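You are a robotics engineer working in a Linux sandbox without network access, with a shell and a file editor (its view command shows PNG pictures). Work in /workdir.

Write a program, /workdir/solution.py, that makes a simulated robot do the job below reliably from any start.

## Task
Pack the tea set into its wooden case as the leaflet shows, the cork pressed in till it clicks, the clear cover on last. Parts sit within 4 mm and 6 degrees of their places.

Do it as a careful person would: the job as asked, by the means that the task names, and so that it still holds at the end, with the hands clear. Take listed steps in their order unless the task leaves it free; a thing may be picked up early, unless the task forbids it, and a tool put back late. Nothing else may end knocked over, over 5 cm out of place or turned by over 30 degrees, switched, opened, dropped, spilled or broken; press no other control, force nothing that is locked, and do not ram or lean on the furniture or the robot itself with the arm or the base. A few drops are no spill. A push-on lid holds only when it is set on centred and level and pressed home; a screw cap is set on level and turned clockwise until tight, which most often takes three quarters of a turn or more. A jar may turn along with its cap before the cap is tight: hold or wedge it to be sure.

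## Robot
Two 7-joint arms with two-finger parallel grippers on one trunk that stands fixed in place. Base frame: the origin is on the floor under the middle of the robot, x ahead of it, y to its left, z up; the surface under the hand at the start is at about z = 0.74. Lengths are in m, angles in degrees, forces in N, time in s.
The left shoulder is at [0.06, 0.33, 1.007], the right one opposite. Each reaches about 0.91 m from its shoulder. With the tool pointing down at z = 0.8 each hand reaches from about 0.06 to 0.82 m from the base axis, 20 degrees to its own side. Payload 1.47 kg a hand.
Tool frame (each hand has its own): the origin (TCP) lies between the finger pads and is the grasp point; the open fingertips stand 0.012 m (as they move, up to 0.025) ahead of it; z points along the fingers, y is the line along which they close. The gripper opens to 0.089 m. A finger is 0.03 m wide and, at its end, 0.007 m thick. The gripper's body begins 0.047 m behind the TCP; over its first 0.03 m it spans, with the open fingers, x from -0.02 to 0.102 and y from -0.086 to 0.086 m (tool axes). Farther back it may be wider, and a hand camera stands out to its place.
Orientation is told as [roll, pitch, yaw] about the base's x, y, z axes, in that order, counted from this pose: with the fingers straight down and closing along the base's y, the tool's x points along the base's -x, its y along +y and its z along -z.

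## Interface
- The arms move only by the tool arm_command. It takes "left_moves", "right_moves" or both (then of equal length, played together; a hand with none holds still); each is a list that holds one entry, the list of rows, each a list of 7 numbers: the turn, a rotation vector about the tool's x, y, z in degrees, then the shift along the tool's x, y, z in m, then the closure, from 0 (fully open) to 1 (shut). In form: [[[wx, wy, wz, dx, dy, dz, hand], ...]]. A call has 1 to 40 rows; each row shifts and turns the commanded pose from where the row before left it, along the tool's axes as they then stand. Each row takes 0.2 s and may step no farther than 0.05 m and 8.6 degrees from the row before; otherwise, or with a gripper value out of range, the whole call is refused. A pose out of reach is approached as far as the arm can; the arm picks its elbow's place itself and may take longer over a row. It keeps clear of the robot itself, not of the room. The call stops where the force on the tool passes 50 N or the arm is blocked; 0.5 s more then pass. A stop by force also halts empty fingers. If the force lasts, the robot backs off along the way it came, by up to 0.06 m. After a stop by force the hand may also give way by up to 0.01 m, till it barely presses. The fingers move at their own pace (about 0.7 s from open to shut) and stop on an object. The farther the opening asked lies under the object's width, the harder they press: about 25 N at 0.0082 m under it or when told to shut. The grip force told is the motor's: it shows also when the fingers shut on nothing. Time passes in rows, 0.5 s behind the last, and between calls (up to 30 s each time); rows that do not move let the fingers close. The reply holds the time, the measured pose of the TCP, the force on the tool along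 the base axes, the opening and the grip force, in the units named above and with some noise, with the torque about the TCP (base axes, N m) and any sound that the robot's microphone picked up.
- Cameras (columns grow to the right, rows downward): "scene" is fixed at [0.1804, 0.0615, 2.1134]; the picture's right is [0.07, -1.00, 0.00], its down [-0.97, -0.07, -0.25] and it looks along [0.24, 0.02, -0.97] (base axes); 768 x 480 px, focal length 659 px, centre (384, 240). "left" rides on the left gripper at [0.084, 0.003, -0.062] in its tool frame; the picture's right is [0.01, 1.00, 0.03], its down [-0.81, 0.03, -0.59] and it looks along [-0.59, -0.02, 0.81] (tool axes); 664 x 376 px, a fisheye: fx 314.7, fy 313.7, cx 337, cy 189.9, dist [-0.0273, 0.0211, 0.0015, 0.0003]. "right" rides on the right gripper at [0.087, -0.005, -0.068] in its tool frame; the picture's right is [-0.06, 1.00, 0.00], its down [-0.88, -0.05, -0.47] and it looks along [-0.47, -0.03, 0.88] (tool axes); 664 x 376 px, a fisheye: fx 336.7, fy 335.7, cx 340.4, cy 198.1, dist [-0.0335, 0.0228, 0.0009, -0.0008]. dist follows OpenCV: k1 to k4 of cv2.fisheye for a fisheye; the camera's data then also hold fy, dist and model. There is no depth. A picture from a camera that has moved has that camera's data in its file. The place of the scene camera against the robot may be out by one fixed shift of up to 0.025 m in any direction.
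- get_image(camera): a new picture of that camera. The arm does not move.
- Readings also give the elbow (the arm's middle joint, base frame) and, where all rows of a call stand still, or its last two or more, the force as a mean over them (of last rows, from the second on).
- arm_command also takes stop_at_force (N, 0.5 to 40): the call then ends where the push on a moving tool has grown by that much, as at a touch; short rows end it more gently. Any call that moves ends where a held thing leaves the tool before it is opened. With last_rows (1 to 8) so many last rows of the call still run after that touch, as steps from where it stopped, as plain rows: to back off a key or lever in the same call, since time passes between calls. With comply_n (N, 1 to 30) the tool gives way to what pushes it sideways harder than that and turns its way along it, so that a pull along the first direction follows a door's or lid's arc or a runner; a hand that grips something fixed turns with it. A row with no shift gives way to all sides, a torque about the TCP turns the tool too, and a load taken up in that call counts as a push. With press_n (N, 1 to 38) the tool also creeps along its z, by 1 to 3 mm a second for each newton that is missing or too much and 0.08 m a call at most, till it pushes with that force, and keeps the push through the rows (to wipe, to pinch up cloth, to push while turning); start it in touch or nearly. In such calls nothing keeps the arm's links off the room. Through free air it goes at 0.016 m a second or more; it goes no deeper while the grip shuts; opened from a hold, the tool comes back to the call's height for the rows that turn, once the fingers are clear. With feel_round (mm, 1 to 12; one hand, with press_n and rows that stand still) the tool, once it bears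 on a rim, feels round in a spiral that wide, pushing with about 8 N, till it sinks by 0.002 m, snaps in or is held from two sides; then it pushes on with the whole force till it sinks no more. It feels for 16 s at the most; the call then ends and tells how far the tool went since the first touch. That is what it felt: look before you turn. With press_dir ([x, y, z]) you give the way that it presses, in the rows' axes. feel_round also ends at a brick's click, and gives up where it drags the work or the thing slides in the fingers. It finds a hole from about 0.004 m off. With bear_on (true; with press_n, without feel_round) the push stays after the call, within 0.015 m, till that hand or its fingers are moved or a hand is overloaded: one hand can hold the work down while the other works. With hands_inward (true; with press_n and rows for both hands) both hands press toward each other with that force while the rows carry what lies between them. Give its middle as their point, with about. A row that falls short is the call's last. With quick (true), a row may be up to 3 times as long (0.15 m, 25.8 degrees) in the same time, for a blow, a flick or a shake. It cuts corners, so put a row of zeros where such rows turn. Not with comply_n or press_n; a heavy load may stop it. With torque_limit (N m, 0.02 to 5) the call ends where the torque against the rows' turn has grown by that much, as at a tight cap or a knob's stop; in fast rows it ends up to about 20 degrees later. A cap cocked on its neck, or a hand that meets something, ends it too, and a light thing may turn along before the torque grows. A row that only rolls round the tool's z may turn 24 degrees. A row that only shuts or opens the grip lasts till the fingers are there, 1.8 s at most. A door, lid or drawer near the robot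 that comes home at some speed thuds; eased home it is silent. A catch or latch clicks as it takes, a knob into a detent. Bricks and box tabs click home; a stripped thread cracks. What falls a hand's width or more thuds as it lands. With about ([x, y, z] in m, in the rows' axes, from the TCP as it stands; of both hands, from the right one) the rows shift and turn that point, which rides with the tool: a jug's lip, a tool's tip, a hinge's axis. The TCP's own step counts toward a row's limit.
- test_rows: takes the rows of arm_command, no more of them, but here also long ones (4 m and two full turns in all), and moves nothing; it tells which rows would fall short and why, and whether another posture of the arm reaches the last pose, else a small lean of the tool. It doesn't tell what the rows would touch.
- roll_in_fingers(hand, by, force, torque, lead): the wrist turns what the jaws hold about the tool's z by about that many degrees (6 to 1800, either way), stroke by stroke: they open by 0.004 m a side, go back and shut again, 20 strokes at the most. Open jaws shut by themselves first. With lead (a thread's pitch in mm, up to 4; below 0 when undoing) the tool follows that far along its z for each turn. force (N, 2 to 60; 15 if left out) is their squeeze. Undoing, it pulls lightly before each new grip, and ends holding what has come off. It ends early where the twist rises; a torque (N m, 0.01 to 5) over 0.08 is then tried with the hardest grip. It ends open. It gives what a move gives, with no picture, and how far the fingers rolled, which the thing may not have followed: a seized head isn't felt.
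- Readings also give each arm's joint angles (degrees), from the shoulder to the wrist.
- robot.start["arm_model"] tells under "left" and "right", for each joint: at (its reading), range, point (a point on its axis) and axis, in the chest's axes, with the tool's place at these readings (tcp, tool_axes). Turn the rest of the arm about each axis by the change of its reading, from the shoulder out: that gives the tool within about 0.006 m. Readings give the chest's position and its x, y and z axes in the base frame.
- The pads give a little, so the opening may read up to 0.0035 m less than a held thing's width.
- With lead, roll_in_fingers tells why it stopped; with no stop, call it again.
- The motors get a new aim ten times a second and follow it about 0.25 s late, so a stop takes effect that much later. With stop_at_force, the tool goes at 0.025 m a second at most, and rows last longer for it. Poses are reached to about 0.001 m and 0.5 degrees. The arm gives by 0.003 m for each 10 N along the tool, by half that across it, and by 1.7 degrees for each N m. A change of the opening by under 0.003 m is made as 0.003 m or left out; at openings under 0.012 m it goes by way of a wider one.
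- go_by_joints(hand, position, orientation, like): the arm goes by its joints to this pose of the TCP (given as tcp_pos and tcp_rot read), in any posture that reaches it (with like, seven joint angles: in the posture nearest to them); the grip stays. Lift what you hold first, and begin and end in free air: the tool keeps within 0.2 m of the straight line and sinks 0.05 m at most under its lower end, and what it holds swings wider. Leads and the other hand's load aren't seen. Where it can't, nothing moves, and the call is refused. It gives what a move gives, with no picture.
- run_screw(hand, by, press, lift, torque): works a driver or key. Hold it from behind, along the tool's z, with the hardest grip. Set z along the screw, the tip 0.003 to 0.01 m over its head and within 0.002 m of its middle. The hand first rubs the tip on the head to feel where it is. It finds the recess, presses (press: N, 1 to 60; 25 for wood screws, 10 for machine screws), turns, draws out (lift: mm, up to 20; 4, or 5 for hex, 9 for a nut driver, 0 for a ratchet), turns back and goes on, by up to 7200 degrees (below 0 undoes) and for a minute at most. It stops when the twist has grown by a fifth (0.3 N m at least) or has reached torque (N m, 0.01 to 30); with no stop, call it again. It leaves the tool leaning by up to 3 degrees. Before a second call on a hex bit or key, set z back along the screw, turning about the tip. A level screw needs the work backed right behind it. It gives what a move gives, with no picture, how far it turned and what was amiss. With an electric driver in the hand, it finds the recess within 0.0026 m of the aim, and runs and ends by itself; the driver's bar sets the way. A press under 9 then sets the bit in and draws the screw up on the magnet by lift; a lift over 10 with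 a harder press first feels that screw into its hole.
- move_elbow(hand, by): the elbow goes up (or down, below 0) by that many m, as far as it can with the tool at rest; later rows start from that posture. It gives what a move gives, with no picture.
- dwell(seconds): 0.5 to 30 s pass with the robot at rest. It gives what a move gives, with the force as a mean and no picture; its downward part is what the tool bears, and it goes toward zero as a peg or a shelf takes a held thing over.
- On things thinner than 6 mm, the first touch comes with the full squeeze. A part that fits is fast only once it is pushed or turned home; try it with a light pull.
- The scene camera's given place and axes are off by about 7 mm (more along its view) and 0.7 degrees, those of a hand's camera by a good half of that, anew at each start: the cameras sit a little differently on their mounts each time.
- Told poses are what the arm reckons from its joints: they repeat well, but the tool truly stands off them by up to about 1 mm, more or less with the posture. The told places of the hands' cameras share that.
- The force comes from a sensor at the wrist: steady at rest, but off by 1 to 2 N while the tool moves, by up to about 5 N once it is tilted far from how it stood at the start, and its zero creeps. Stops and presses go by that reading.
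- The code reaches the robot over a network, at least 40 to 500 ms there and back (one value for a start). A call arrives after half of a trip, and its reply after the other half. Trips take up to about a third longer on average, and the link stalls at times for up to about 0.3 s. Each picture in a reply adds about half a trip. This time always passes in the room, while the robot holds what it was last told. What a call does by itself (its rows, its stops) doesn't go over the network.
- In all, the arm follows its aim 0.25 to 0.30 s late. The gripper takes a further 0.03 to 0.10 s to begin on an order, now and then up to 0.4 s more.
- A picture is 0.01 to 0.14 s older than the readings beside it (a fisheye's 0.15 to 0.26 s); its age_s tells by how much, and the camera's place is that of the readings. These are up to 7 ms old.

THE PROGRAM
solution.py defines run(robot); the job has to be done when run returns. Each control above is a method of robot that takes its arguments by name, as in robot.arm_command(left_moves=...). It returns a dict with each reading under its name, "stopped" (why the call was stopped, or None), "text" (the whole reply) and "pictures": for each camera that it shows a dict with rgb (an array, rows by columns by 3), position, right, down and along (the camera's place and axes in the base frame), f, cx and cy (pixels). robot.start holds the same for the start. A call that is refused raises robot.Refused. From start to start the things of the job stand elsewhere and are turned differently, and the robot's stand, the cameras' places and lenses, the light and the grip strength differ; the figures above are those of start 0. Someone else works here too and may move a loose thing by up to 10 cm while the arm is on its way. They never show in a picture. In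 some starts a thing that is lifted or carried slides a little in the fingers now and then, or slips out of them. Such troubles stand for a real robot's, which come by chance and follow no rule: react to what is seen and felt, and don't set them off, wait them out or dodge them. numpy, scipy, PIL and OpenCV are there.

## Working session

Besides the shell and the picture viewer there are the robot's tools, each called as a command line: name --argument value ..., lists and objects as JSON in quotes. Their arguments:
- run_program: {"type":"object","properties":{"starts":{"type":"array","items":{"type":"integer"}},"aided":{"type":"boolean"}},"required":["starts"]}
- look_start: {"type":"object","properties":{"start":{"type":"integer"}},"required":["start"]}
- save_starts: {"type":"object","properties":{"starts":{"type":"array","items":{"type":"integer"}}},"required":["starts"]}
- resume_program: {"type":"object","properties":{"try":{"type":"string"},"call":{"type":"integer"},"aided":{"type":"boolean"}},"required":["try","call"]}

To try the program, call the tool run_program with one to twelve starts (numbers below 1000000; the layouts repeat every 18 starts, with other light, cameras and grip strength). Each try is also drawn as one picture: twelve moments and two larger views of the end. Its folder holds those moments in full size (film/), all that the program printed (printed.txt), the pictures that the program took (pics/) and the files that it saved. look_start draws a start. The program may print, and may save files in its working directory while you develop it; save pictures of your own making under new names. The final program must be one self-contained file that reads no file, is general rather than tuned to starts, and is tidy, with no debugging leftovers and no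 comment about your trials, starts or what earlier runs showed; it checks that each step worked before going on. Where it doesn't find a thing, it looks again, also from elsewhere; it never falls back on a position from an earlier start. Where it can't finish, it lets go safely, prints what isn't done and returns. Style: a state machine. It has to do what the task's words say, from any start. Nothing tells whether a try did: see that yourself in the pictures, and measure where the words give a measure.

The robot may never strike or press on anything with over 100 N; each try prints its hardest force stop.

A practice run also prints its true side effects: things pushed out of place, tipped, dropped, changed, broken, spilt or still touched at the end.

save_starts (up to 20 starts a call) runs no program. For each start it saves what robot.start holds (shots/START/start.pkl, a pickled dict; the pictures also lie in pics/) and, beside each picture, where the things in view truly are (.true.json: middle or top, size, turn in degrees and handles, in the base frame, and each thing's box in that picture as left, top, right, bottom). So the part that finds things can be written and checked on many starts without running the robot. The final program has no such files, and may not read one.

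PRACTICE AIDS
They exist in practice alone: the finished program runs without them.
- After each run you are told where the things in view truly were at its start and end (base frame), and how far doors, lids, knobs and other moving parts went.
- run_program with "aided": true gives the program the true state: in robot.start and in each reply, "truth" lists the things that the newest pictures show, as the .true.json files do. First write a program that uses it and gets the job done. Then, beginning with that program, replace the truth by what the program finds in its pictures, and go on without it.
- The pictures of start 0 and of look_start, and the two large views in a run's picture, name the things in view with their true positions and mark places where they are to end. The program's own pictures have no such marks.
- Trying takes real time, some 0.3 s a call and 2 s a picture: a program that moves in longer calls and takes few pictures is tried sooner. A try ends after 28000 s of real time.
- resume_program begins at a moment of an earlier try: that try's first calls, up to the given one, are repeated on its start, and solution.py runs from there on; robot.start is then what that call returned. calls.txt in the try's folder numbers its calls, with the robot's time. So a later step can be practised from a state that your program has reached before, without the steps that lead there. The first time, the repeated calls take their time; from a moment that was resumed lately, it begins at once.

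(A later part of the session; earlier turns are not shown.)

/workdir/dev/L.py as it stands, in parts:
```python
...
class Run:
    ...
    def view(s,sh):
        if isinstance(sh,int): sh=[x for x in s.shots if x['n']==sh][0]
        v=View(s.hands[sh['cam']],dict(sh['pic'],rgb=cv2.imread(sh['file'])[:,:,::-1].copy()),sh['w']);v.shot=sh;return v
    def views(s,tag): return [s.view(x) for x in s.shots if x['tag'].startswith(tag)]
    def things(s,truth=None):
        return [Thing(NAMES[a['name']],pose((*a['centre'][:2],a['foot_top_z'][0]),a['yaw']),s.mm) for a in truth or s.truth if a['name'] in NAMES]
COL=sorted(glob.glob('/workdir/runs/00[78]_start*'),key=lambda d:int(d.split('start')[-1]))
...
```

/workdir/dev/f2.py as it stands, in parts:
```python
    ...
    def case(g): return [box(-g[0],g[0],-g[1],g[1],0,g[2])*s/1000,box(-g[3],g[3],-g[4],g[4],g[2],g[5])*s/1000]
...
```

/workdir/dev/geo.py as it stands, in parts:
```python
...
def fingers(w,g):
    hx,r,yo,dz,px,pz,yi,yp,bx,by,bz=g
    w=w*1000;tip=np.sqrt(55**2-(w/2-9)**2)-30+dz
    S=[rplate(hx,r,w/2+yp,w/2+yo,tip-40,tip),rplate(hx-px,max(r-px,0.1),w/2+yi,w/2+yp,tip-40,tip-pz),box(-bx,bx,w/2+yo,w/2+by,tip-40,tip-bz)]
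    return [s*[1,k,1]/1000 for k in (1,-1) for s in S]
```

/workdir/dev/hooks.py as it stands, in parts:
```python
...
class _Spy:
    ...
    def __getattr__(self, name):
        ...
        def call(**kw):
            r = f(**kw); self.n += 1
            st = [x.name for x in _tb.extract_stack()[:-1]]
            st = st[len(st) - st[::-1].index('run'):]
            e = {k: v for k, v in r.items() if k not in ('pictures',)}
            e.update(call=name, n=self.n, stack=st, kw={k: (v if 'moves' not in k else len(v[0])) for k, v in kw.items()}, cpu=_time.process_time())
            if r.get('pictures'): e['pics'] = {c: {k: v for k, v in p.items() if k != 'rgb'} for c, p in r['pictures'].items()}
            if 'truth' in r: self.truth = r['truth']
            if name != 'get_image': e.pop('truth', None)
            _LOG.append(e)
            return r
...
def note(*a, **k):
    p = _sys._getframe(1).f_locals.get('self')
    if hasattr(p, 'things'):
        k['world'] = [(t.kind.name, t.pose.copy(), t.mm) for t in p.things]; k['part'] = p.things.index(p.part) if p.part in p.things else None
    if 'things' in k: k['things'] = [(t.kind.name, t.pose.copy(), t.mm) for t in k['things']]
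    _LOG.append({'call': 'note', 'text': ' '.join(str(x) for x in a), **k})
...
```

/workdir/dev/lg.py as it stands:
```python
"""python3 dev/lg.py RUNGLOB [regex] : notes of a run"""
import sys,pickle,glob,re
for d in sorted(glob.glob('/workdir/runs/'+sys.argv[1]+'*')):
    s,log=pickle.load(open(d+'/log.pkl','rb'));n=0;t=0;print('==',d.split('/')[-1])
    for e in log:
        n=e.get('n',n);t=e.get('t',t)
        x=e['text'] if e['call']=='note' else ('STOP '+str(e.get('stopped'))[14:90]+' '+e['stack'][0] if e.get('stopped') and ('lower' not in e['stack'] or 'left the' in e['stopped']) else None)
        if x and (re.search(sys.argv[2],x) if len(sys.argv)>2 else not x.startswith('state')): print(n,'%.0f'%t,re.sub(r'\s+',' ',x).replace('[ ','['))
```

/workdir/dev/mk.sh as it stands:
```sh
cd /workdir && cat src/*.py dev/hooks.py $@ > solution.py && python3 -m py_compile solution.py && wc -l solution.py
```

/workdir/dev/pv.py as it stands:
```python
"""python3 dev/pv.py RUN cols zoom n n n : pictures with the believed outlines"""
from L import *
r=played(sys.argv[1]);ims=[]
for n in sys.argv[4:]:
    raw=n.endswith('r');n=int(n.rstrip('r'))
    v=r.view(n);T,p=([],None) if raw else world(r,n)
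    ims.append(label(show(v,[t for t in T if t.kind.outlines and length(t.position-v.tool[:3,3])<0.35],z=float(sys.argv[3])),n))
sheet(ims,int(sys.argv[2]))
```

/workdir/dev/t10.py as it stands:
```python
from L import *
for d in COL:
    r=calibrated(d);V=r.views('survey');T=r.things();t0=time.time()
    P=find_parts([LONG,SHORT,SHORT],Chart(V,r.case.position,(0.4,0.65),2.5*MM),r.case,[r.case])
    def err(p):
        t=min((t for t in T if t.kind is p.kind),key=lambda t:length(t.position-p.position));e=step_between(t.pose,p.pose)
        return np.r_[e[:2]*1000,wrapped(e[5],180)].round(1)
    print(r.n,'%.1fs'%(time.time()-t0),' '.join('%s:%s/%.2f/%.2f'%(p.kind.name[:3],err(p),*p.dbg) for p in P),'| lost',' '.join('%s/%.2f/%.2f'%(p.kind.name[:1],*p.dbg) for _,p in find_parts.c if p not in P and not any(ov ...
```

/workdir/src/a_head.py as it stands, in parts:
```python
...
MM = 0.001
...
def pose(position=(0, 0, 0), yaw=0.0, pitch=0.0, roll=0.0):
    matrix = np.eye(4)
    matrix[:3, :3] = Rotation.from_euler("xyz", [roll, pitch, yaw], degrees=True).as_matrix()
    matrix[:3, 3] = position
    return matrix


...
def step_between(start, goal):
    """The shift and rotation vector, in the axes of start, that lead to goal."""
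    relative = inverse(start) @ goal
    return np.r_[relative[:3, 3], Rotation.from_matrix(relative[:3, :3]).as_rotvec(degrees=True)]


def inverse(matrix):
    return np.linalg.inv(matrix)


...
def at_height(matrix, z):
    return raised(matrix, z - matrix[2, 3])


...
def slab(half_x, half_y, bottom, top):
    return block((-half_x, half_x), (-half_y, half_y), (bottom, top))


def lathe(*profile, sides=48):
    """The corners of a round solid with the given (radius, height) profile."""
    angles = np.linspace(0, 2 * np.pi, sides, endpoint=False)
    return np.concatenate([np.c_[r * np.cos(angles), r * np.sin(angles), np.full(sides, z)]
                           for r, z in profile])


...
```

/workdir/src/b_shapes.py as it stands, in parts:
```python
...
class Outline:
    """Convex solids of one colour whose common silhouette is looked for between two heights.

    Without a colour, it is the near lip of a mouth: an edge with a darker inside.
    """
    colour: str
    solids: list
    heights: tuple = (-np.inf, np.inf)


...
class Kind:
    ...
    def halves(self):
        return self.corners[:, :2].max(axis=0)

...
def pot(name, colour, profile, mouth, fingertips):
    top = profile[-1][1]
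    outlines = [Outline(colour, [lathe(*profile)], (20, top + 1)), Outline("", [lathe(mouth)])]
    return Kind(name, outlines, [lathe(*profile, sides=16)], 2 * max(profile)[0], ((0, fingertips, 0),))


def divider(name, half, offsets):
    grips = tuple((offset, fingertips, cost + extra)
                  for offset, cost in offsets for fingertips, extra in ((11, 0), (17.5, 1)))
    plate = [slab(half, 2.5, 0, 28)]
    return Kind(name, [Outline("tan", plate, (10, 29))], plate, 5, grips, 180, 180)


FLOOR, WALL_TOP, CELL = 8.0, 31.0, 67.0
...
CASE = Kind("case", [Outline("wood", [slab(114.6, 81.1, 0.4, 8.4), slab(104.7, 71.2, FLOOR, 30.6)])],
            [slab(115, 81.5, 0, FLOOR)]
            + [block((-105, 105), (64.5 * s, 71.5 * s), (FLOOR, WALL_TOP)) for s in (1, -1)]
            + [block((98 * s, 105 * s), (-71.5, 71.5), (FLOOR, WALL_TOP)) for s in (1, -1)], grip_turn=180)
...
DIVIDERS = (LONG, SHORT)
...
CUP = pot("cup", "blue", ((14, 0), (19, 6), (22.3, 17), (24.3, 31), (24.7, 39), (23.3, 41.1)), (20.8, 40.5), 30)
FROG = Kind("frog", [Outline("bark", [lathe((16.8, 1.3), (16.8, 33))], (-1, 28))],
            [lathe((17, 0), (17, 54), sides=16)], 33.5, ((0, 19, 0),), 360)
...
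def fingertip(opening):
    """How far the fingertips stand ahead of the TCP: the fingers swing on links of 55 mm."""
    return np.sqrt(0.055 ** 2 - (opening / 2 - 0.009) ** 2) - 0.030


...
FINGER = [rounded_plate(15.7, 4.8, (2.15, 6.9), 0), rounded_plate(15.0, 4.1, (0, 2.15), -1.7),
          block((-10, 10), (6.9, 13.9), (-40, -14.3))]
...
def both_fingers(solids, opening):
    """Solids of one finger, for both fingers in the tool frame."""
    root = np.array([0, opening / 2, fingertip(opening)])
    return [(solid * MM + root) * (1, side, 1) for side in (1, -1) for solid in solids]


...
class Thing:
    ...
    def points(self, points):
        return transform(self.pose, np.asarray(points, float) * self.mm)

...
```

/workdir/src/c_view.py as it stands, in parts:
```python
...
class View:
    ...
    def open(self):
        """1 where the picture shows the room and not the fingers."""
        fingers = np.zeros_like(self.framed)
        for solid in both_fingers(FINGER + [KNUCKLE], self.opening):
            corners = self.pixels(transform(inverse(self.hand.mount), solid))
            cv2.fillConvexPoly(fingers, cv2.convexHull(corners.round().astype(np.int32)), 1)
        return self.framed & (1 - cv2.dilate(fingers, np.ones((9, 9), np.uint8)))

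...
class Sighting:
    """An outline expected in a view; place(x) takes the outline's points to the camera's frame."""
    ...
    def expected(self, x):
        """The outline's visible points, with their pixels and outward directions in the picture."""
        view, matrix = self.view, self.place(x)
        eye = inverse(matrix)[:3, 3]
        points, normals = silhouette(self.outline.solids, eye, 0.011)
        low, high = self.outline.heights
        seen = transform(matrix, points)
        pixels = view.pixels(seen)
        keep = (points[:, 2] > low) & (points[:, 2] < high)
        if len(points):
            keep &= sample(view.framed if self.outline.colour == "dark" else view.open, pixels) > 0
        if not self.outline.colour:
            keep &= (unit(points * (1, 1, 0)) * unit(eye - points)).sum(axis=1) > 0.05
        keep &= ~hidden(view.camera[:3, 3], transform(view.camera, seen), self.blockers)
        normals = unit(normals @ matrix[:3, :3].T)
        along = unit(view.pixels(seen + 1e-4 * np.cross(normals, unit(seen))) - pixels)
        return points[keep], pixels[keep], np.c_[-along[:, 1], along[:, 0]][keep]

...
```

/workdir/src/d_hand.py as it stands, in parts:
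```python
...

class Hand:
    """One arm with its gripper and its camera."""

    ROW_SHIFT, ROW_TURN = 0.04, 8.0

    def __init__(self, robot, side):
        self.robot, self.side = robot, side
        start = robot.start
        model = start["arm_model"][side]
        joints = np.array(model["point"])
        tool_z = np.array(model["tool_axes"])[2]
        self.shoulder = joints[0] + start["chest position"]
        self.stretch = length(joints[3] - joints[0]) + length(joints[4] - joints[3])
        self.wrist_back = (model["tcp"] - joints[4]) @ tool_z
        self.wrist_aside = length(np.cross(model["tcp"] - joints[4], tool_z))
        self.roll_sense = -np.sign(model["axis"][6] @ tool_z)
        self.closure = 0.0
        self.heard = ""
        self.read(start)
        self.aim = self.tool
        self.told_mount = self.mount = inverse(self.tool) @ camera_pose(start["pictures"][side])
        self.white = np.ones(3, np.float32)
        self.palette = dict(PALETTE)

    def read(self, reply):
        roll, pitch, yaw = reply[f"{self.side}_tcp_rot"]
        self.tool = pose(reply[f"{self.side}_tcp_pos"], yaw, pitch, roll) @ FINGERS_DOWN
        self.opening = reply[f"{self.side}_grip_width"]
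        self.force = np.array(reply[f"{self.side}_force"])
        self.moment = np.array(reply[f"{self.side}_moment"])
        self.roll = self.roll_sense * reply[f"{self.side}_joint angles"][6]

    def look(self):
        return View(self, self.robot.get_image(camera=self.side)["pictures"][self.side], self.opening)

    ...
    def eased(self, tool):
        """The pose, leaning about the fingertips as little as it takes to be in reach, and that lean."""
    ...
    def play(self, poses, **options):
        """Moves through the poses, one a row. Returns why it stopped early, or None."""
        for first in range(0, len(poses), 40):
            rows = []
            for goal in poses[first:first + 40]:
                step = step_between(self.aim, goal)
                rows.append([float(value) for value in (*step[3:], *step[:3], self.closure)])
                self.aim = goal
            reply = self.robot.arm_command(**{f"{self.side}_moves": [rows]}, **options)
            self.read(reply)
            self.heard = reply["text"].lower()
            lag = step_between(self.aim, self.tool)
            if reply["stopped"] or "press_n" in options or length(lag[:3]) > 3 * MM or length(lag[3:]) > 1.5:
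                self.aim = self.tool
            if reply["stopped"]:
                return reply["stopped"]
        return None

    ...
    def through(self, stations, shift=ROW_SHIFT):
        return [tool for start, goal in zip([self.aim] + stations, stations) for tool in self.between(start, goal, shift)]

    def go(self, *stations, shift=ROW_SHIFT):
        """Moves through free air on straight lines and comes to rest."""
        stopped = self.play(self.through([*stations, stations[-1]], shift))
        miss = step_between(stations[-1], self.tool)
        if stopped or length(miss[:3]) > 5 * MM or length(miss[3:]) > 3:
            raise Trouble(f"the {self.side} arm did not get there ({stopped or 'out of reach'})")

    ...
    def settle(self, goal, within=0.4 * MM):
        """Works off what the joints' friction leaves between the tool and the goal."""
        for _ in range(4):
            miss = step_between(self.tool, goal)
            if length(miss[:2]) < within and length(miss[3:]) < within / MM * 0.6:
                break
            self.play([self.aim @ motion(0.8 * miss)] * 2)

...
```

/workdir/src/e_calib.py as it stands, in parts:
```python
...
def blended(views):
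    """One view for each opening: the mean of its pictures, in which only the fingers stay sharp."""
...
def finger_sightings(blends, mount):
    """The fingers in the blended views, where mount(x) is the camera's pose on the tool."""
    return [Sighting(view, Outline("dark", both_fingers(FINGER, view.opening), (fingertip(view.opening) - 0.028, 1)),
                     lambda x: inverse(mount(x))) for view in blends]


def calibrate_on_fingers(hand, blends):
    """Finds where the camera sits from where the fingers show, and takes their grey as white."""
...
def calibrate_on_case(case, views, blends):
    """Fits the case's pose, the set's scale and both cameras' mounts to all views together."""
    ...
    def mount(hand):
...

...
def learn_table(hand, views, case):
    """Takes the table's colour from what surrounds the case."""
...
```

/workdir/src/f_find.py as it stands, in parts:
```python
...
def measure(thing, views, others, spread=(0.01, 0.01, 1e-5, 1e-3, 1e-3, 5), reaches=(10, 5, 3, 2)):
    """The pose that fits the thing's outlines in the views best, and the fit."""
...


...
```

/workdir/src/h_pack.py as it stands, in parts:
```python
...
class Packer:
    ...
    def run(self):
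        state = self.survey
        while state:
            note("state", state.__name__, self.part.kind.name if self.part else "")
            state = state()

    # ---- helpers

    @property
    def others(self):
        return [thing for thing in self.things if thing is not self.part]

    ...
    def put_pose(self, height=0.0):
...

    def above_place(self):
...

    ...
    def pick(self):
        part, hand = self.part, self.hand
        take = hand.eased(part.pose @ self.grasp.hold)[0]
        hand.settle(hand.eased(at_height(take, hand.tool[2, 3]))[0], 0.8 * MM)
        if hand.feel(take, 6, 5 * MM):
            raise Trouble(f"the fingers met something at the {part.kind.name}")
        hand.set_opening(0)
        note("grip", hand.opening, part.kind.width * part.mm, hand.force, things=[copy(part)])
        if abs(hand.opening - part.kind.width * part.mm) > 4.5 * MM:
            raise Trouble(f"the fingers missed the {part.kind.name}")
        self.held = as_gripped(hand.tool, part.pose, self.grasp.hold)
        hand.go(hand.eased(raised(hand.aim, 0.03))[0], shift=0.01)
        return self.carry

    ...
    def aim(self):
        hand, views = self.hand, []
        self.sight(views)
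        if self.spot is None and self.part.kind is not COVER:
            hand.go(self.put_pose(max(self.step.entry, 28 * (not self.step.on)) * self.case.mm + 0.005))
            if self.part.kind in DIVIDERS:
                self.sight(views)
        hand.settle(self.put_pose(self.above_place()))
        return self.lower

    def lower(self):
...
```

View /workdir/my/a.png

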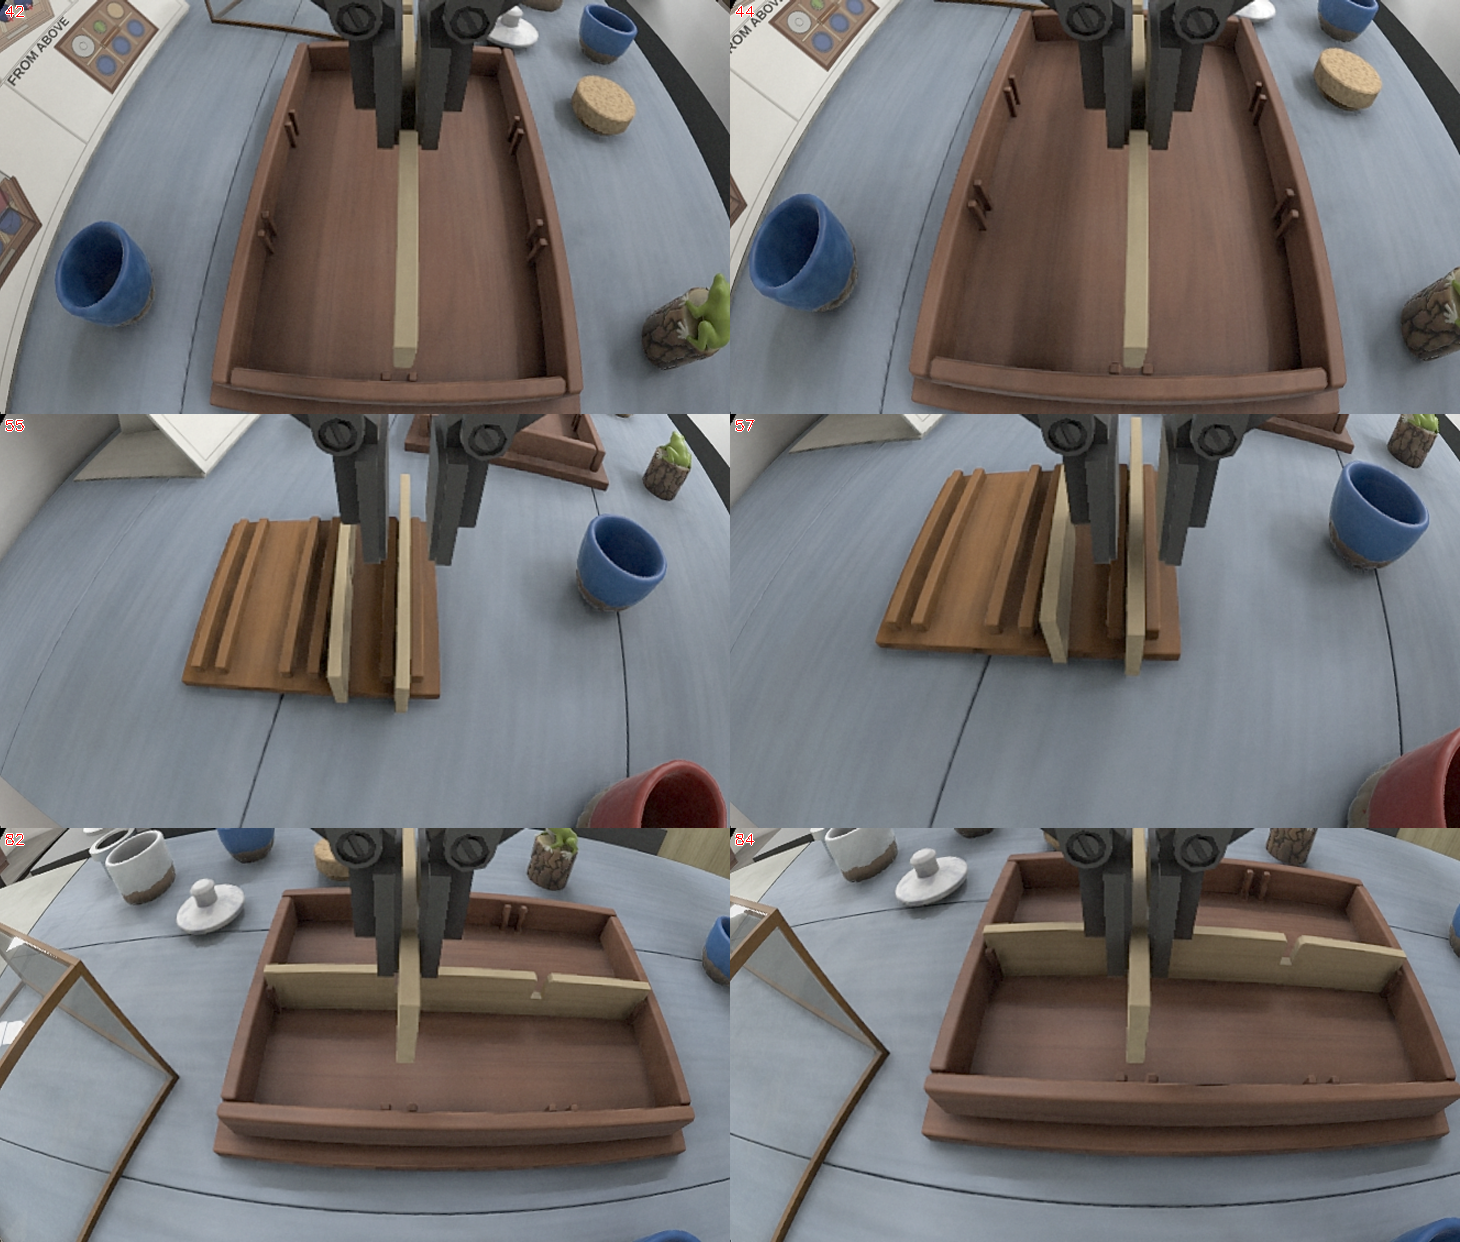

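```bash
cd /workdir && python3 - <<'E'
p='src/b_shapes.py';s=open(p).read()
s=s.replace("whose common silhouette is looked for between two heights.","whose common silhouette is looked for.")
s=s.replace("    heights: tuple = (-np.inf, np.inf)\n","    where: callable = None  # tells from x, y and z which of its points are of use\n")
s=s.replace('''    top = profile[-1][1]
    outlines = [Outline(colour, [lathe(*profile)], (20, top + 1))''','''    outlines = [Outline(colour, [lathe(*profile)], lambda x, y, z: z > 20)''')
s=s.replace('''    return Kind(name, [Outline("tan", plate, (10, 29))], plate''','''    outlines = [Outline("tan", plate, lambda x, y, z: (z > 10) | (abs(x) > half - 1)),
                Outline("tan", [slab(half, 2.5, 28, 28)])]
    return Kind(name, outlines, plate''')
s=s.replace("(-1, 28))]","lambda x, y, z: z < 28)]")
open(p,'w').write(s)
p='src/c_view.py';s=open(p).read()
s=s.replace("        low, high = self.outline.heights\n","")
s=s.replace("keep = (points[:, 2] > low) & (points[:, 2] < high)","keep = self.outline.where(*points.T) if self.outline.where else np.ones(len(points), bool)")
open(p,'w').write(s)
p='src/e_calib.py';s=open(p).read()
s=s.replace('''    return [Sighting(view, Outline("dark", both_fingers(FINGER, view.opening), (fingertip(view.opening) - 0.028, 1)),
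                     lambda x: inverse(mount(x))) for view in blends]''','''    def outline(opening):
        return Outline("dark", both_fingers(FINGER, opening), lambda x, y, z: z > fingertip(opening) - 0.028)
    return [Sighting(view, outline(view.opening), lambda x: inverse(mount(x))) for view in blends]''')
open(p,'w').write(s)
p='dev/hooks.py';s=open(p).read()
s=s.replace("            if 'truth' in r:","            h = _sys._getframe(1).f_locals.get('self')\n            if hasattr(h, 'aim'): e['aim'] = h.aim.copy(); e['side'] = h.side\n            if 'truth' in r:")
open(p,'w').write(s)
p='src/d_hand.py';s=open(p).read()
s=s.replace('''class Hand:''','''class Slipped(Trouble):
    """The part is no longer between the fingers."""


class Hand:''')
s=s.replace('''            if reply["stopped"]:
''','''            if "left the tool" in self.heard or (self.closure == 1 and self.holding and self.opening < 2 * MM):
                raise Slipped("it slipped out of the fingers")
            if reply["stopped"]:
''').replace('''        self.heard = ""
''','''        self.holding = False
        self.heard = ""
''')
open(p,'w').write(s)
p='src/h_pack.py';s=open(p).read()
s=s.replace('''            state = state()
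''','''            try:
                state = state()
            except Slipped:
                note("SLIPPED", state.__name__)
                self.part.pose[:2, 3], self.held = (self.hand.tool @ self.held)[:2, 3], None
                state = self.search
''')
s=s.replace('''        hand.settle(self.put_pose(self.above_place()))
        return self.lower
''','''        if self.spot is None and self.part.kind in DIVIDERS:
            return self.hook_in
        hand.go(self.put_pose(self.above_place() - 2 * MM))
        return self.lower

    def hook_in(self):
        """Dips the divider's near end into its slot and draws it up to the wall, so the far end clears."""
        hand, mm = self.hand, self.case.mm
        half = self.part.kind.halves[0] * mm
        corner = pose(self.held[:3, 3] + (half, 0, 0))
        slope = np.degrees(7 * MM / (2 * half))

        def station(height, along, slope):
            level = self.put_pose((WALL_TOP - FLOOR) * mm + height * MM)
            return level @ corner @ pose((along * MM, 0, 0), pitch=-slope) @ inverse(corner)

        for stations in ([station(5, -2, slope)], [station(-3.5, -2, slope)], [station(-3.5, 0.8, slope)], [station(-8, 0.5, 0)], [station(-10, 0, 0)]):
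            touched = hand.play(hand.through(stations, MM), stop_at_force=4)
            note("hook", bool(touched), np.round(step_between(stations[-1], hand.tool) * np.r_[[1000] * 3, 1, 1, 1], 1), hand.force, hand.moment)
        hand.look()
        return self.lower
''')
s=s.replace('''        hand.settle(hand.eased(at_height(take, hand.tool[2, 3]))[0], 0.8 * MM)
''','''        hand.go(hand.eased(at_height(take, hand.tool[2, 3] - MM))[0])
''')
open(p,'w').write(s)
E
sh dev/mk.sh; cd dev; python3 t10.py | cut -c1-130
```

```text
1316 solution.py
0 4.5s lon:[-0.2  0.6  0.2]/0.52/0.94 sho:[-0.2 -0.5 -0.5]/0.75/1.00 sho:[ 0.8 -0.4 -0.1]/0.76/0.98 | lost 
1 4.5s lon:[-0.   0.4 -0.1]/0.62/0.96 sho:[-0.  -0.5  0.1]/0.76/1.00 sho:[-0.7 -0.5  0.1]/0.75/1.00 | lost 
2 4.3s lon:[1.  0.4 0.1]/0.66/0.95 sho:[-1.   0.7 -0.4]/0.79/1.00 sho:[ 1.3 -0.4 -0.3]/0.73/0.99 | lost 
3 4.5s lon:[-0.1  0.5 -0.5]/0.50/0.96 sho:[-0.4 -0.5  0.1]/0.75/1.00 sho:[-0.3  0.  -0.3]/0.74/0.99 | lost 
4 4.5s lon:[-0.4  0.6  0.1]/0.67/0.95 sho:[-0.5 -0.7  0.1]/0.76/0.99 sho:[-0.4 -0.3  0.1]/0.79/0.97 | lost 
5 4.4s lon:[ 0.9 -1.   0. ]/0.59/0.96 sho:[-0.8  1.  -0.1]/0.73/0.99 sho:[-0.6  0.6 -0.5]/0.72/0.98 | lost 
6 4.5s lon:[-0.3 -0.1  0.3]/0.57/0.93 sho:[ 0.6 -0.1 -0.5]/0.78/0.99 sho:[ 0.1 -0.5 -0.2]/0.74/0.99 | lost 
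7 4.6s lon:[ 1.  -0.4  0.2]/0.62/0.97 sho:[-0.7 -0.5  0.2]/0.79/0.99 sho:[-0.8 -0.1  0.2]/0.81/0.98 | lost 
8 4.5s lon:[ 0.2 -0.6  0.1]/0.60/0.97 sho:[-0.5 -0.4  0.1]/0.75/0.99 sho:[-0.6 -0.2  0.1]/0.73/0.99 | lost 
9 4.7s lon:[-0.1  0.6 -0.6]/0.58/0.95 sho:[-0.3  0.5 -0.5]/0.77/1.00 sho:[0.2 0.7 0.2]/0.79/0.99 | lost s/0.44/0.67
10 4.6s lon:[-0.1  0.1 -0.1]/0.36/0.87 sho:[-0.2 -0.6 -0.2]/0.59/0.98 sho:[ 0.3  0.1 -0.1]/0.58/0.98 | lost 
11 4.5s lon:[ 0.9  0.3 -0. ]/0.54/0.97 sho:[-1.  -0.4 -0.2]/0.64/0.99 sho:[ 0.   0.2 -0.2]/0.60/0.99 | lost s/0.36/0.72 s/0.31/0.7
12 4.6s lon:[ 0.1 -0.5 -0.2]/0.42/0.92 sho:[ 0.1 -0.4 -0. ]/0.60/0.99 sho:[-0.  -0.2  0. ]/0.63/0.99 | lost s/0.45/0.68
14 4.5s lon:[ 0.6  0.6 -0.3]/0.48/0.95 sho:[-0.2 -1.3 -0.4]/0.73/0.99 sho:[ 0.2 -1.  -0.2]/0.74/0.98 | lost s/0.32/0.71
17 4.4s lon:[ 0.8  0.5 -0.5]/0.53/0.97 sho:[-0.7 -0.2  0.2]/0.62/0.99 sho:[-0.8  0.2  0.5]/0.63/0.98 | lost 
```

run_program --starts '[3]' --aided true

```text
start 3: the program ran to its end; ended at 258 s after 172 calls; force stops 0; side effects: none; picture: runs/010_start3/film.png
truly, at the start (base frame, m): long divider middle [0.62, 0.364, 0.762], turned -76.0 degrees; short divider middle [0.553, 0.357, 0.762], turned 96.0 degrees; short divider middle [0.582, 0.356, 0.762], turned 98.0 degrees; small blue cup middle [0.627, 0.157, 0.763], turned -97.0 degrees; small blue cup middle [0.433, 0.332, 0.763], turned 150.0 degrees; small blue cup middle [0.284, -0.053, 0.763], turned 43.0 degrees; white brewing mug middle [0.312, -0.15, 0.765], turned -109.0 degrees; steel infuser middle [0.26, -0.207, 0.762], turned 38.0 degrees; white mug lid middle [0.371, -0.066, 0.757], turned -21.0 degrees; small red caddy middle [0.439, 0.473, 0.767], turned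 -116.0 degrees; tea frog middle [0.335, 0.197, 0.769], turned 3.0 degrees; clear cover middle [0.528, -0.192, 0.799], turned -115.0 degrees; cork stopper middle [0.324, 0.033, 0.752], turned -164.0 degrees; tea set case middle [0.474, 0.1, 0.757], turned -95.0 degrees; divider rest middle [0.599, 0.361, 0.748], turned -84.0 degrees; leaflet middle [0.8, 0.037, 0.874], turned -95.0 degrees
truly, at the end (base frame, m): long divider middle [0.475, 0.102, 0.765], turned -95.0 degrees; short divider middle [0.472, 0.067, 0.765], turned -5.0 degrees; short divider middle [0.478, 0.136, 0.765], turned -5.0 degrees; small blue cup middle [0.627, 0.157, 0.763], turned -97.0 degrees; small blue cup middle [0.433, 0.332, 0.763], turned 150.0 degrees; small blue cup middle [0.284, -0.053, 0.763], turned 43.0 degrees; white brewing mug middle [0.515, 0.168, 0.774], turned -68.0 degrees; steel infuser middle [0.26, -0.207, 0.762], turned 38.0 degrees; white mug lid middle [0.371, -0.066, 0.757], turned -21.0 degrees; small red caddy middle [0.503, 0.031, 0.776], turned -173.0 degrees; tea frog middle [0.509, 0.099, 0.778], turned -92.0 degrees; clear cover middle [0.528, -0.192, 0.799], turned -115.0 degrees; cork stopper middle [0.504, 0.031, 0.806], turned -137.0 degrees; tea set case middle [0.475, 0.102, 0.757], turned -95.0 degrees; leaflet middle [0.8, 0.037, 0.874], turned -95.0 degrees; green mailer left inner wall middle [0.334, -0.536, 0.743], turned to -0.0 degrees (shut 90.0, open 0.0)
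truly, parts that move: green mailer left inner wall turns from 90 (shut) to 0 (open) degrees: -0 at the start, -0 to -0 on the way, -0 at the end; green mailer left wall top turns from 90 (shut) to 0 (open) degrees: -0 at the start, -0 to -0 on the way, -0 at the end; green mailer left outer wall turns from 90 (shut) to 0 (open) degrees: -0 at the start, -0 to -0 on the way, -0 at the end
Traceback (most recent call last):
  File "solution.py", line 1310, in run
    _run(_Spy(robot))
    ~~~~^^^^^^^^^^^^^
  File "solution.py", line 1275, in run
    Packer(robot).run()
    ~~~~~~~~~~~~~~~~~^^
  File "solution.py", line 1022, in run
    state = state()
  File "solution.py", line 1256, in release
    hand.go(hand.eased(raised(hand.aim, self.HOVER))[0], shift=0.015)
    ~~~~~~~^^^^^^^^^^^^^^^^^^^^^^^^^^^^^^^^^^^^^^^^^^^^^^^^^^^^^^^^^^
  File "solution.py", line 610, in go
    raise Trouble(f"the {self.side} arm did not get there ({stopped or 'out of reach'})")
<run_path>.Trouble: the left arm did not get there (out of reach)
```

```bash
cd /workdir && python3 dev/lg.py 010
```

```text
== 010_start3
32 45 case 0.9009976976208749 0.0010309811470706775
32 45 found 16
32 45 plan long divider 1.9
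35 70 locate 1.0 195 0.2
37 71 locate 1.0 198 0.2
40 75 grip 0.0051 0.005154905735353387 [0.2 0.3 0.2]
43 80 held [-0.5 -0.2 1.7 -0. 0.3 0. ] 0.98 [-0.2 -0.1 0. -0. -0. 0. ] 0.95 79
43 80 target case [-0.56 0.05 -0.07] 0.9 138
45 81 held [-0.3 -0.1 1.2 -0.1 0.1 0. ] 0.98 [0. -0. 0. -0.1 -0. 0. ] 0.96 80
45 81 target case [0.16 0.01 0.14] 0.99 157
46 82 hook False [-0.1 0.1 0.3 0. 0.2 0.1] [-0.1 -0.1 0.2] [0.01 -0.01 0. ]
47 85 hook False [0.2 0. -0.4 0.1 0.2 0. ] [0. 0. -0.4] [0.01 -0.01 0. ]
48 86 hook False [-0.4 0. -0.5 0. 0.1 0. ] [0.3 -1.1 -0.4] [-0.01 0.05 -0.01]
49 88 hook False [0.1 0.4 0.2 0. -0.2 0. ] [0.4 0.2 -0.3] [-0.04 0.05 -0.01]
50 90 hook False [0.1 -0.2 -0.5 0. -0.2 -0.1] [0.4 0.8 -0.2] [-0.01 0.01 0.02]
52 91 lower False [-0.4 -0.3 -2.1 0. -0.2 0. ] [-0.1 0.4 -0.3] [-0.01 0.01 -0.01]
53 93 lower True [-0.3 0.2 -1. 0. -0. 0. ] [0. 0.3 0.1] [-0.03 -0.02 -0.03]
56 96 check [0.5 0.2 2.4 -0. -0.6 0. ] 1.0 191
56 96 plan short divider 2.5
58 99 locate 1.0 195 0.2
60 100 locate 0.96 98 0.4
63 104 grip 0.0051 0.005154905735353387 [0.4 -0.1 0. ]
66 110 held [0. 0.1 -1.2 -0. -0.4 0. ] 0.97 [-0.7 0. -0. -0. -0. -0. ] 1.0 32
66 110 target case [-0.51 -0.1 0.03] 0.95 229
68 111 held [0.8 0. -1.2 -0. -0.7 0. ] 1.0 [0.1 0. 0. -0. -0. -0. ] 1.0 33
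68 111 target case [-0.23 0.16 -0.02] 0.97 231
69 113 hook False [-0.1 -1. 0.6 0.1 0. 0.3] [0.4 0.4 -0.2] [-0.06 0.05 0. ]
70 115 hook False [-0.3 -0.1 0.2 0.1 0. 0.3] [0.1 0.2 -0.1] [-0.03 0. 0. ]
71 116 hook False [-0.8 -0.3 -0.1 0.1 0. 0.3] [0.2 0. -0.1] [0. 0.07 -0.02]
72 118 hook False [-0.5 -0.6 -0.7 0.1 0.2 -0. ] [-0.1 -0.4 -0.2] [-0.01 0.01 0.04]
73 120 hook False [-0.7 0.1 -0.2 0.1 0.1 0.1] [0.4 0.1 0.1] [-0.02 0.05 0.01]
75 121 lower False [-0.1 -0.2 -3.3 0.1 0.1 0.1] [0.1 0.3 -0.1] [-0.05 0.01 0. ]
76 123 lower True [0.1 -0.4 -1. 0.1 0.2 0.1] [-0.2 0.1 0.7] [0. 0.01 0. ]
79 126 check [0.5 0.4 1.4 0.2 0.1 -0.3] 1.0 185
79 126 plan short divider 2.3
81 130 locate 1.0 202 0.4
83 132 locate 1.0 134 0.2
86 136 grip 0.0051 0.005154905735353387 [0.4 0.3 0. ]
89 141 held [0. 0.1 -0.9 0. -0.3 -0. ] 1.0 [-0.5 0.1 -0. 0. 0. -0. ] 1.0 37
89 141 target case [-0.68 0.42 0.03] 0.98 233
91 142 held [-0.1 0.1 -0.9 -0. 3. 0. ] 1.0 [-1.5 -0. -0. 0. 0. -0. ] 0.89 33
91 142 target case [0.3 0.11 -0. ] 0.97 236
92 144 hook False [-0.3 -0.4 0.2 -0. 0. 0.2] [0.3 0.4 -0.3] [-0.07 0.05 0. ]
93 146 hook False [-0.4 0.2 -0.8 0.1 0. 0.2] [0.5 0.4 0.3] [-0.02 0.09 0.01]
94 148 STOP 3 (left hand): the force on the tool changed by as much as was asked; the c hook_in
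94 148 hook True [-0.8 0.6 -1.2 0.1 0.1 0.2] [-1.9 1. 2.9] [-0.03 -0.02 0.02]
95 149 STOP 4 (left hand): the force on the tool changed by as much as was asked; the c hook_in
95 149 hook True [1.2 0.2 -7.2 -0. -2.6 0. ] [0. 0.3 -0.1] [-0.05 0. -0.01]
96 151 STOP 4 (left hand): the force on the tool changed by as much as was asked; the c hook_in
96 151 hook True [2.1 -0. -9.3 -0. -1.6 -0.1] [0.2 0.7 0.1] [-0.07 0.06 0.01]
98 152 lower False [2. 0.2 -22.9 -0. -1.6 0. ] [0.1 0.5 0. ] [-0.08 0.02 -0.01]
99 153 lower True [2. 0.2 -22.7 -0. -1.7 0. ] [0.2 0.3 -0.1] [-0.03 0.05 0. ]
102 156 check [1.9 -0.3 1. 0.1 -0.3 -0.7] 0.99 184
102 156 plan caddy 1.2
104 160 locate 0.97 85 0.8
106 161 locate 0.94 102 0.3
109 166 grip 0.0501 0.04948709505939252 [0.2 0.5 0. ]
112 171 held [-0.6 -0. 2.4 -0.1 -1.3 -0. ] 0.84 [2. -0.1 0. 0. 0. 0. ] 0.77 60
112 171 target case [-0.4 2. -0.35] 1.0 173
115 175 lower False [0.7 0.5 -3.2 0.2 0.1 -0.1] [0.1 0.3 -0.8] [-0.04 0.01 -0.02]
116 176 lower False [0.4 0.1 -2.8 0.3 0.1 -0.1] [0.3 0.4 -0.7] [-0.05 0.04 -0.01]
117 178 lower True [0.5 -0.2 -2.9 0.2 0.1 -0.1] [0.3 0.6 0.4] [-0.04 0.07 -0.01]
120 181 check [-1. 1.3 1.7 -0. 0.7 0. ] 0.97 84
120 181 plan frog 1.8
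122 185 locate 0.97 35 0.3
124 186 locate 0.95 39 0.1
127 191 grip 0.0348 0.03453786842686769 [0.3 0.6 0.2]
130 197 held [0.2 0.1 -0.4 -0. -0.2 -0. ] 0.87 [-0.1 0.1 -0. -0. -0. -0. ] 1.0 40
130 197 target case [0. -0.17 -0.02] 1.0 123
133 201 lower False [0.4 0.9 -2.8 0.2 0. 0. ] [0.3 0.1 -0.9] [-0.02 0.05 -0.01]
134 202 lower True [0.4 0.6 -1.4 0.2 0. 0. ] [0.3 0.2 0.6] [0.01 0.08 0. ]
137 205 check [1.1 -2.5 3.1 -0.8 0.7 0. ] 0.86 31
137 205 plan mug 1.7
139 210 locate 0.98 95 0.7
141 211 locate 0.95 111 0.2
144 215 grip 0.0552 0.05608537440064486 [0.5 0.1 -0.4]
147 220 held [1.4 0.1 -0.6 0. 0.1 0. ] 0.95 [0.8 0. -0. 0. -0. 0. ] 0.93 82
147 220 target case [0.14 -2.18 0.06] 0.99 142
150 224 lower False [-0.1 -0.1 -2.9 -0.2 -0.1 -0.2] [0.5 -0.5 -0.2] [0.08 0.07 0. ]
151 226 lower True [0.3 -0.5 -1.1 -0.1 -0.1 -0.1] [0.3 0.2 0. ] [-0.03 0.04 -0.01]
154 230 check [0.2 -0.9 2. -0.4 -0.1 -0. ] 0.97 96
154 230 plan cork 1.4
156 235 locate 1.0 79 0.4
158 236 locate 1.0 95 0.2
161 240 grip 0.0468 0.04742513276525116 [0.4 0.1 0. ]
164 244 held [0.1 -0.1 -0.4 -0. -0.9 0. ] 0.97 [-0.5 -0. -0. -0. -0. -0. ] 0.94 67
164 244 target case [1.01 -0.91 0.29] 0.99 140
164 244 target caddy [-2.77 -1.47 -0. ] 0.76 52
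167 248 lower False [-0.5 -0.7 -11.6 0.1 0.1 0.4] [0.6 -0.4 0.2] [0.05 0.08 -0.01]
168 250 lower False [-0.3 -0.6 -2.5 0.1 0.1 0.4] [-0.1 0.4 0.8] [-0.04 0.04 -0.02]
169 252 lower True [-0.4 -0.5 -2.5 0.1 0.1 0.4] [0.3 0. 0.6] [-0.01 0.05 -0.01]
170 254 press -0.0014345166547485855 [-4.8 3.1 18.9] force: 0.1 right_joint angles: [-4.5, -42.5, -18.3, 139.2, -12.4, 82.2, -146.6] right_elbow: [-0.1021, -0.3342, 1.2569] left joints allow a turn about the tool's z of: [300.0, -80.0] chest position: [-0.0006, -0.0, 1.0071] chest axes: [[1.0, 0.0, 0.0005], [0.0, 1.0, -0.0001], [-0.0005, 0.0001, 1.0]]
```

```bash
cd /workdir && cat > dev/tx.py <<'E'
"""python3 dev/tx.py RUN n0 n1 : compact replies"""
import sys,pickle,glob,re,numpy as np
np.set_printoptions(suppress=True,precision=4)
s,l=pickle.load(open(sorted(glob.glob('/workdir/runs/'+sys.argv[1]+'*'))[0]+'/log.pkl','rb'))
for e in l:
    if 't' in e and int(sys.argv[2])<=e['n']<=int(sys.argv[3]):
        h=e.get('side','left');x=[a for a in e['text'].split('\n') if not re.match('t:|left|right|chest',a)]
        print(e['n'],e['t'],e['stack'][:2],{k[:5]:v for k,v in e['kw'].items()},e[h+'_tcp_pos'],e[h+'_tcp_rot'],'aim',e['aim'][:3,3] if 'aim' in e else '',e[h+'_grip_width'],e[h+'_force'],' '.join(x)[:int(sys.argv[4]) if len(sys.argv)>4 else 70])
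E
python3 dev/tx.py 010 168 172 400; cd dev; python3 pv.py 010 3 0.8 89 91 97 112 120 130 137 147 164
```

```text
168 250.4 ['lower', 'feel'] {'left_': 10, 'stop_': 4} [0.502, 0.0314, 0.8298] [-0.1, 0.0, -124.9] aim [0.5027 0.0313 0.8296] 0.0468 [-0.1, 0.4, 0.8] 
169 251.8 ['lower', 'feel'] {'left_': 8, 'stop_': 4} [0.502, 0.0312, 0.8298] [-0.1, 0.0, -124.9] aim [0.5027 0.0313 0.8233] 0.0468 [0.3, 0.0, 0.6] stopped in row 4 (left hand): the force on the tool changed by as much as was asked; the commanded pose now lies on the row's line, as far along as the tool got
170 254.4 ['lower', 'play'] {'left_': 10, 'press': 20} [0.5037, 0.0301, 0.8259] [0.2, 0.2, -124.9] aim [0.502  0.0312 0.8298] 0.0465 [-4.8, 3.1, 18.9] 
171 256.4 ['release', 'set_opening'] {'left_': 2} [0.5034, 0.0304, 0.8263] [0.2, 0.1, -124.9] aim [0.5037 0.0301 0.8259] 0.0537 [0.2, 0.0, -0.1] 
172 258.1 ['release', 'go'] {'left_': 5} [0.5021, 0.0312, 0.8754] [0.1, -0.3, -124.5] aim [0.5037 0.0301 0.8859] 0.0537 [0.3, -0.2, -0.2] 
```

View /workdir/my/a.png

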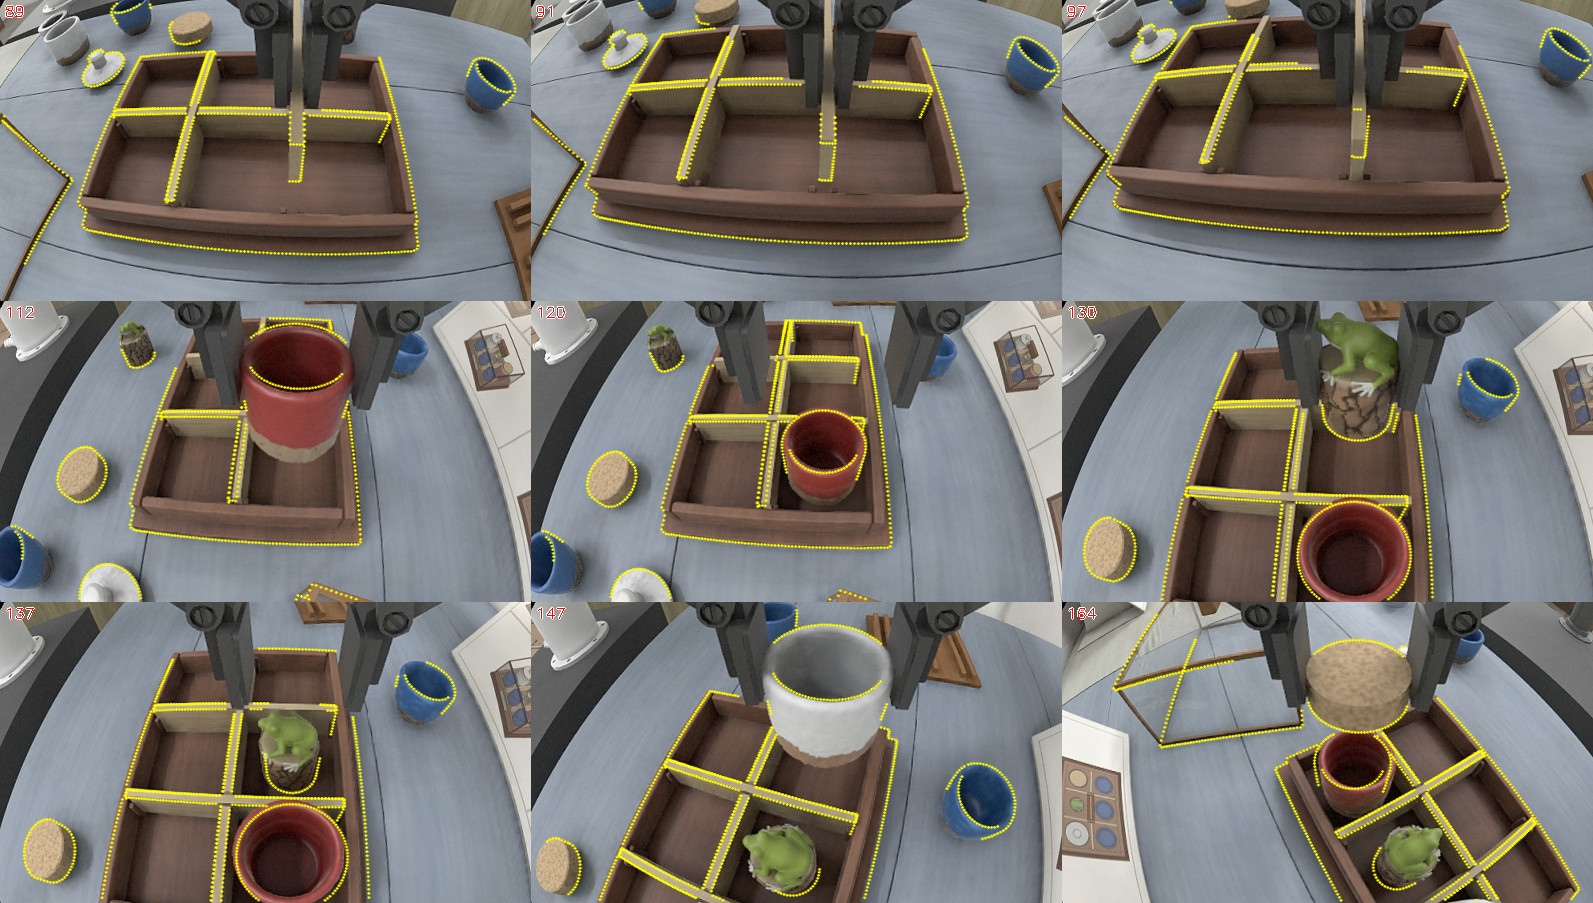

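```bash
cd /workdir/dev && cat > t11.py <<'E'
from L import *
A={0:[],1:[]}
for d in COL:
  for use in (0,1):
    r=Run(d);V=r.views('survey');C=r.views('case');U=V+C*use
    B={h:blended([v for v in U if v.hand is h]) for h in r.hands.values()}
    for h in B: calibrate_on_fingers(h,B[h])
    case=[t for t in r.things() if t.kind is CASE][0]
    for h in B: learn_table(h,[v for v in V if v.hand is h],case)
    f=calibrate_on_case(case,U,B)
    o=''
    for v in C:
        if v.hand.side!='left': continue
        p,g=measure(case,[v],[],(.003,.003,.003,.01,.01,1),(6,3,2))
        e=np.r_[g.x[:3]*1000,g.x[5]];A[use].append(e);o+=str(e.round(1))
    print(r.n,use,o)
for u in A: print(u,np.mean(A[u],0),np.std(A[u],0))
E
python3 t11.py | tail -12
```

```text
10 0 [-0.7  0.4  0.1  0. ][-0.2  0.8  0.5  0.1][ 0.2  0.2  0.5 -0.1]
10 1 [-0.5  0.3  0.1 -0. ][-0.2  0.4  0.5  0.1][-0.2  0.1  0.5 -0.1]
11 0 [-0.3  0.2 -0.5 -0.1][ 0.8  0.7 -0.   0. ][ 1.1  0.  -0.   0.1]
11 1 [-0.2  0.2 -0.4 -0.1][0.5 0.4 0.1 0. ][ 0.6  0.1 -0.   0. ]
12 0 [-0.1 -0.2  0.1 -0. ][-0.1 -0.3  0.4  0.1][ 0.3  0.1  0.7 -0. ]
12 1 [-0.  -0.1 -0.3 -0.1][ 0.2 -0.1  0.   0.1][ 0.6  0.1  0.3 -0. ]
14 0 [-0.7 -0.3  0.7 -0.1][ 0.9  0.5 -0.5 -0.1][ 1.5  0.  -0.5  0. ]
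14 1 [-1.  -0.5  1.  -0.1][ 0.1 -0.2 -0.1 -0.1][ 0.1 -0.1 -0.1  0. ]
17 0 [-0.3  0.1  0.5 -0.1][-0.4  0.7  0.6 -0. ][0.5 1.1 0.5 0.2]
17 1 [ 0.  -0.1  0.1 -0.1][0.2 0.2 0.3 0. ][0.4 0.5 0.2 0.2]
0 [-0.18  -0.024  0.165 -0.011] [0.717 0.506 0.479 0.094]
1 [ 0.037  0.021  0.033 -0.006] [0.572 0.312 0.454 0.082]
```

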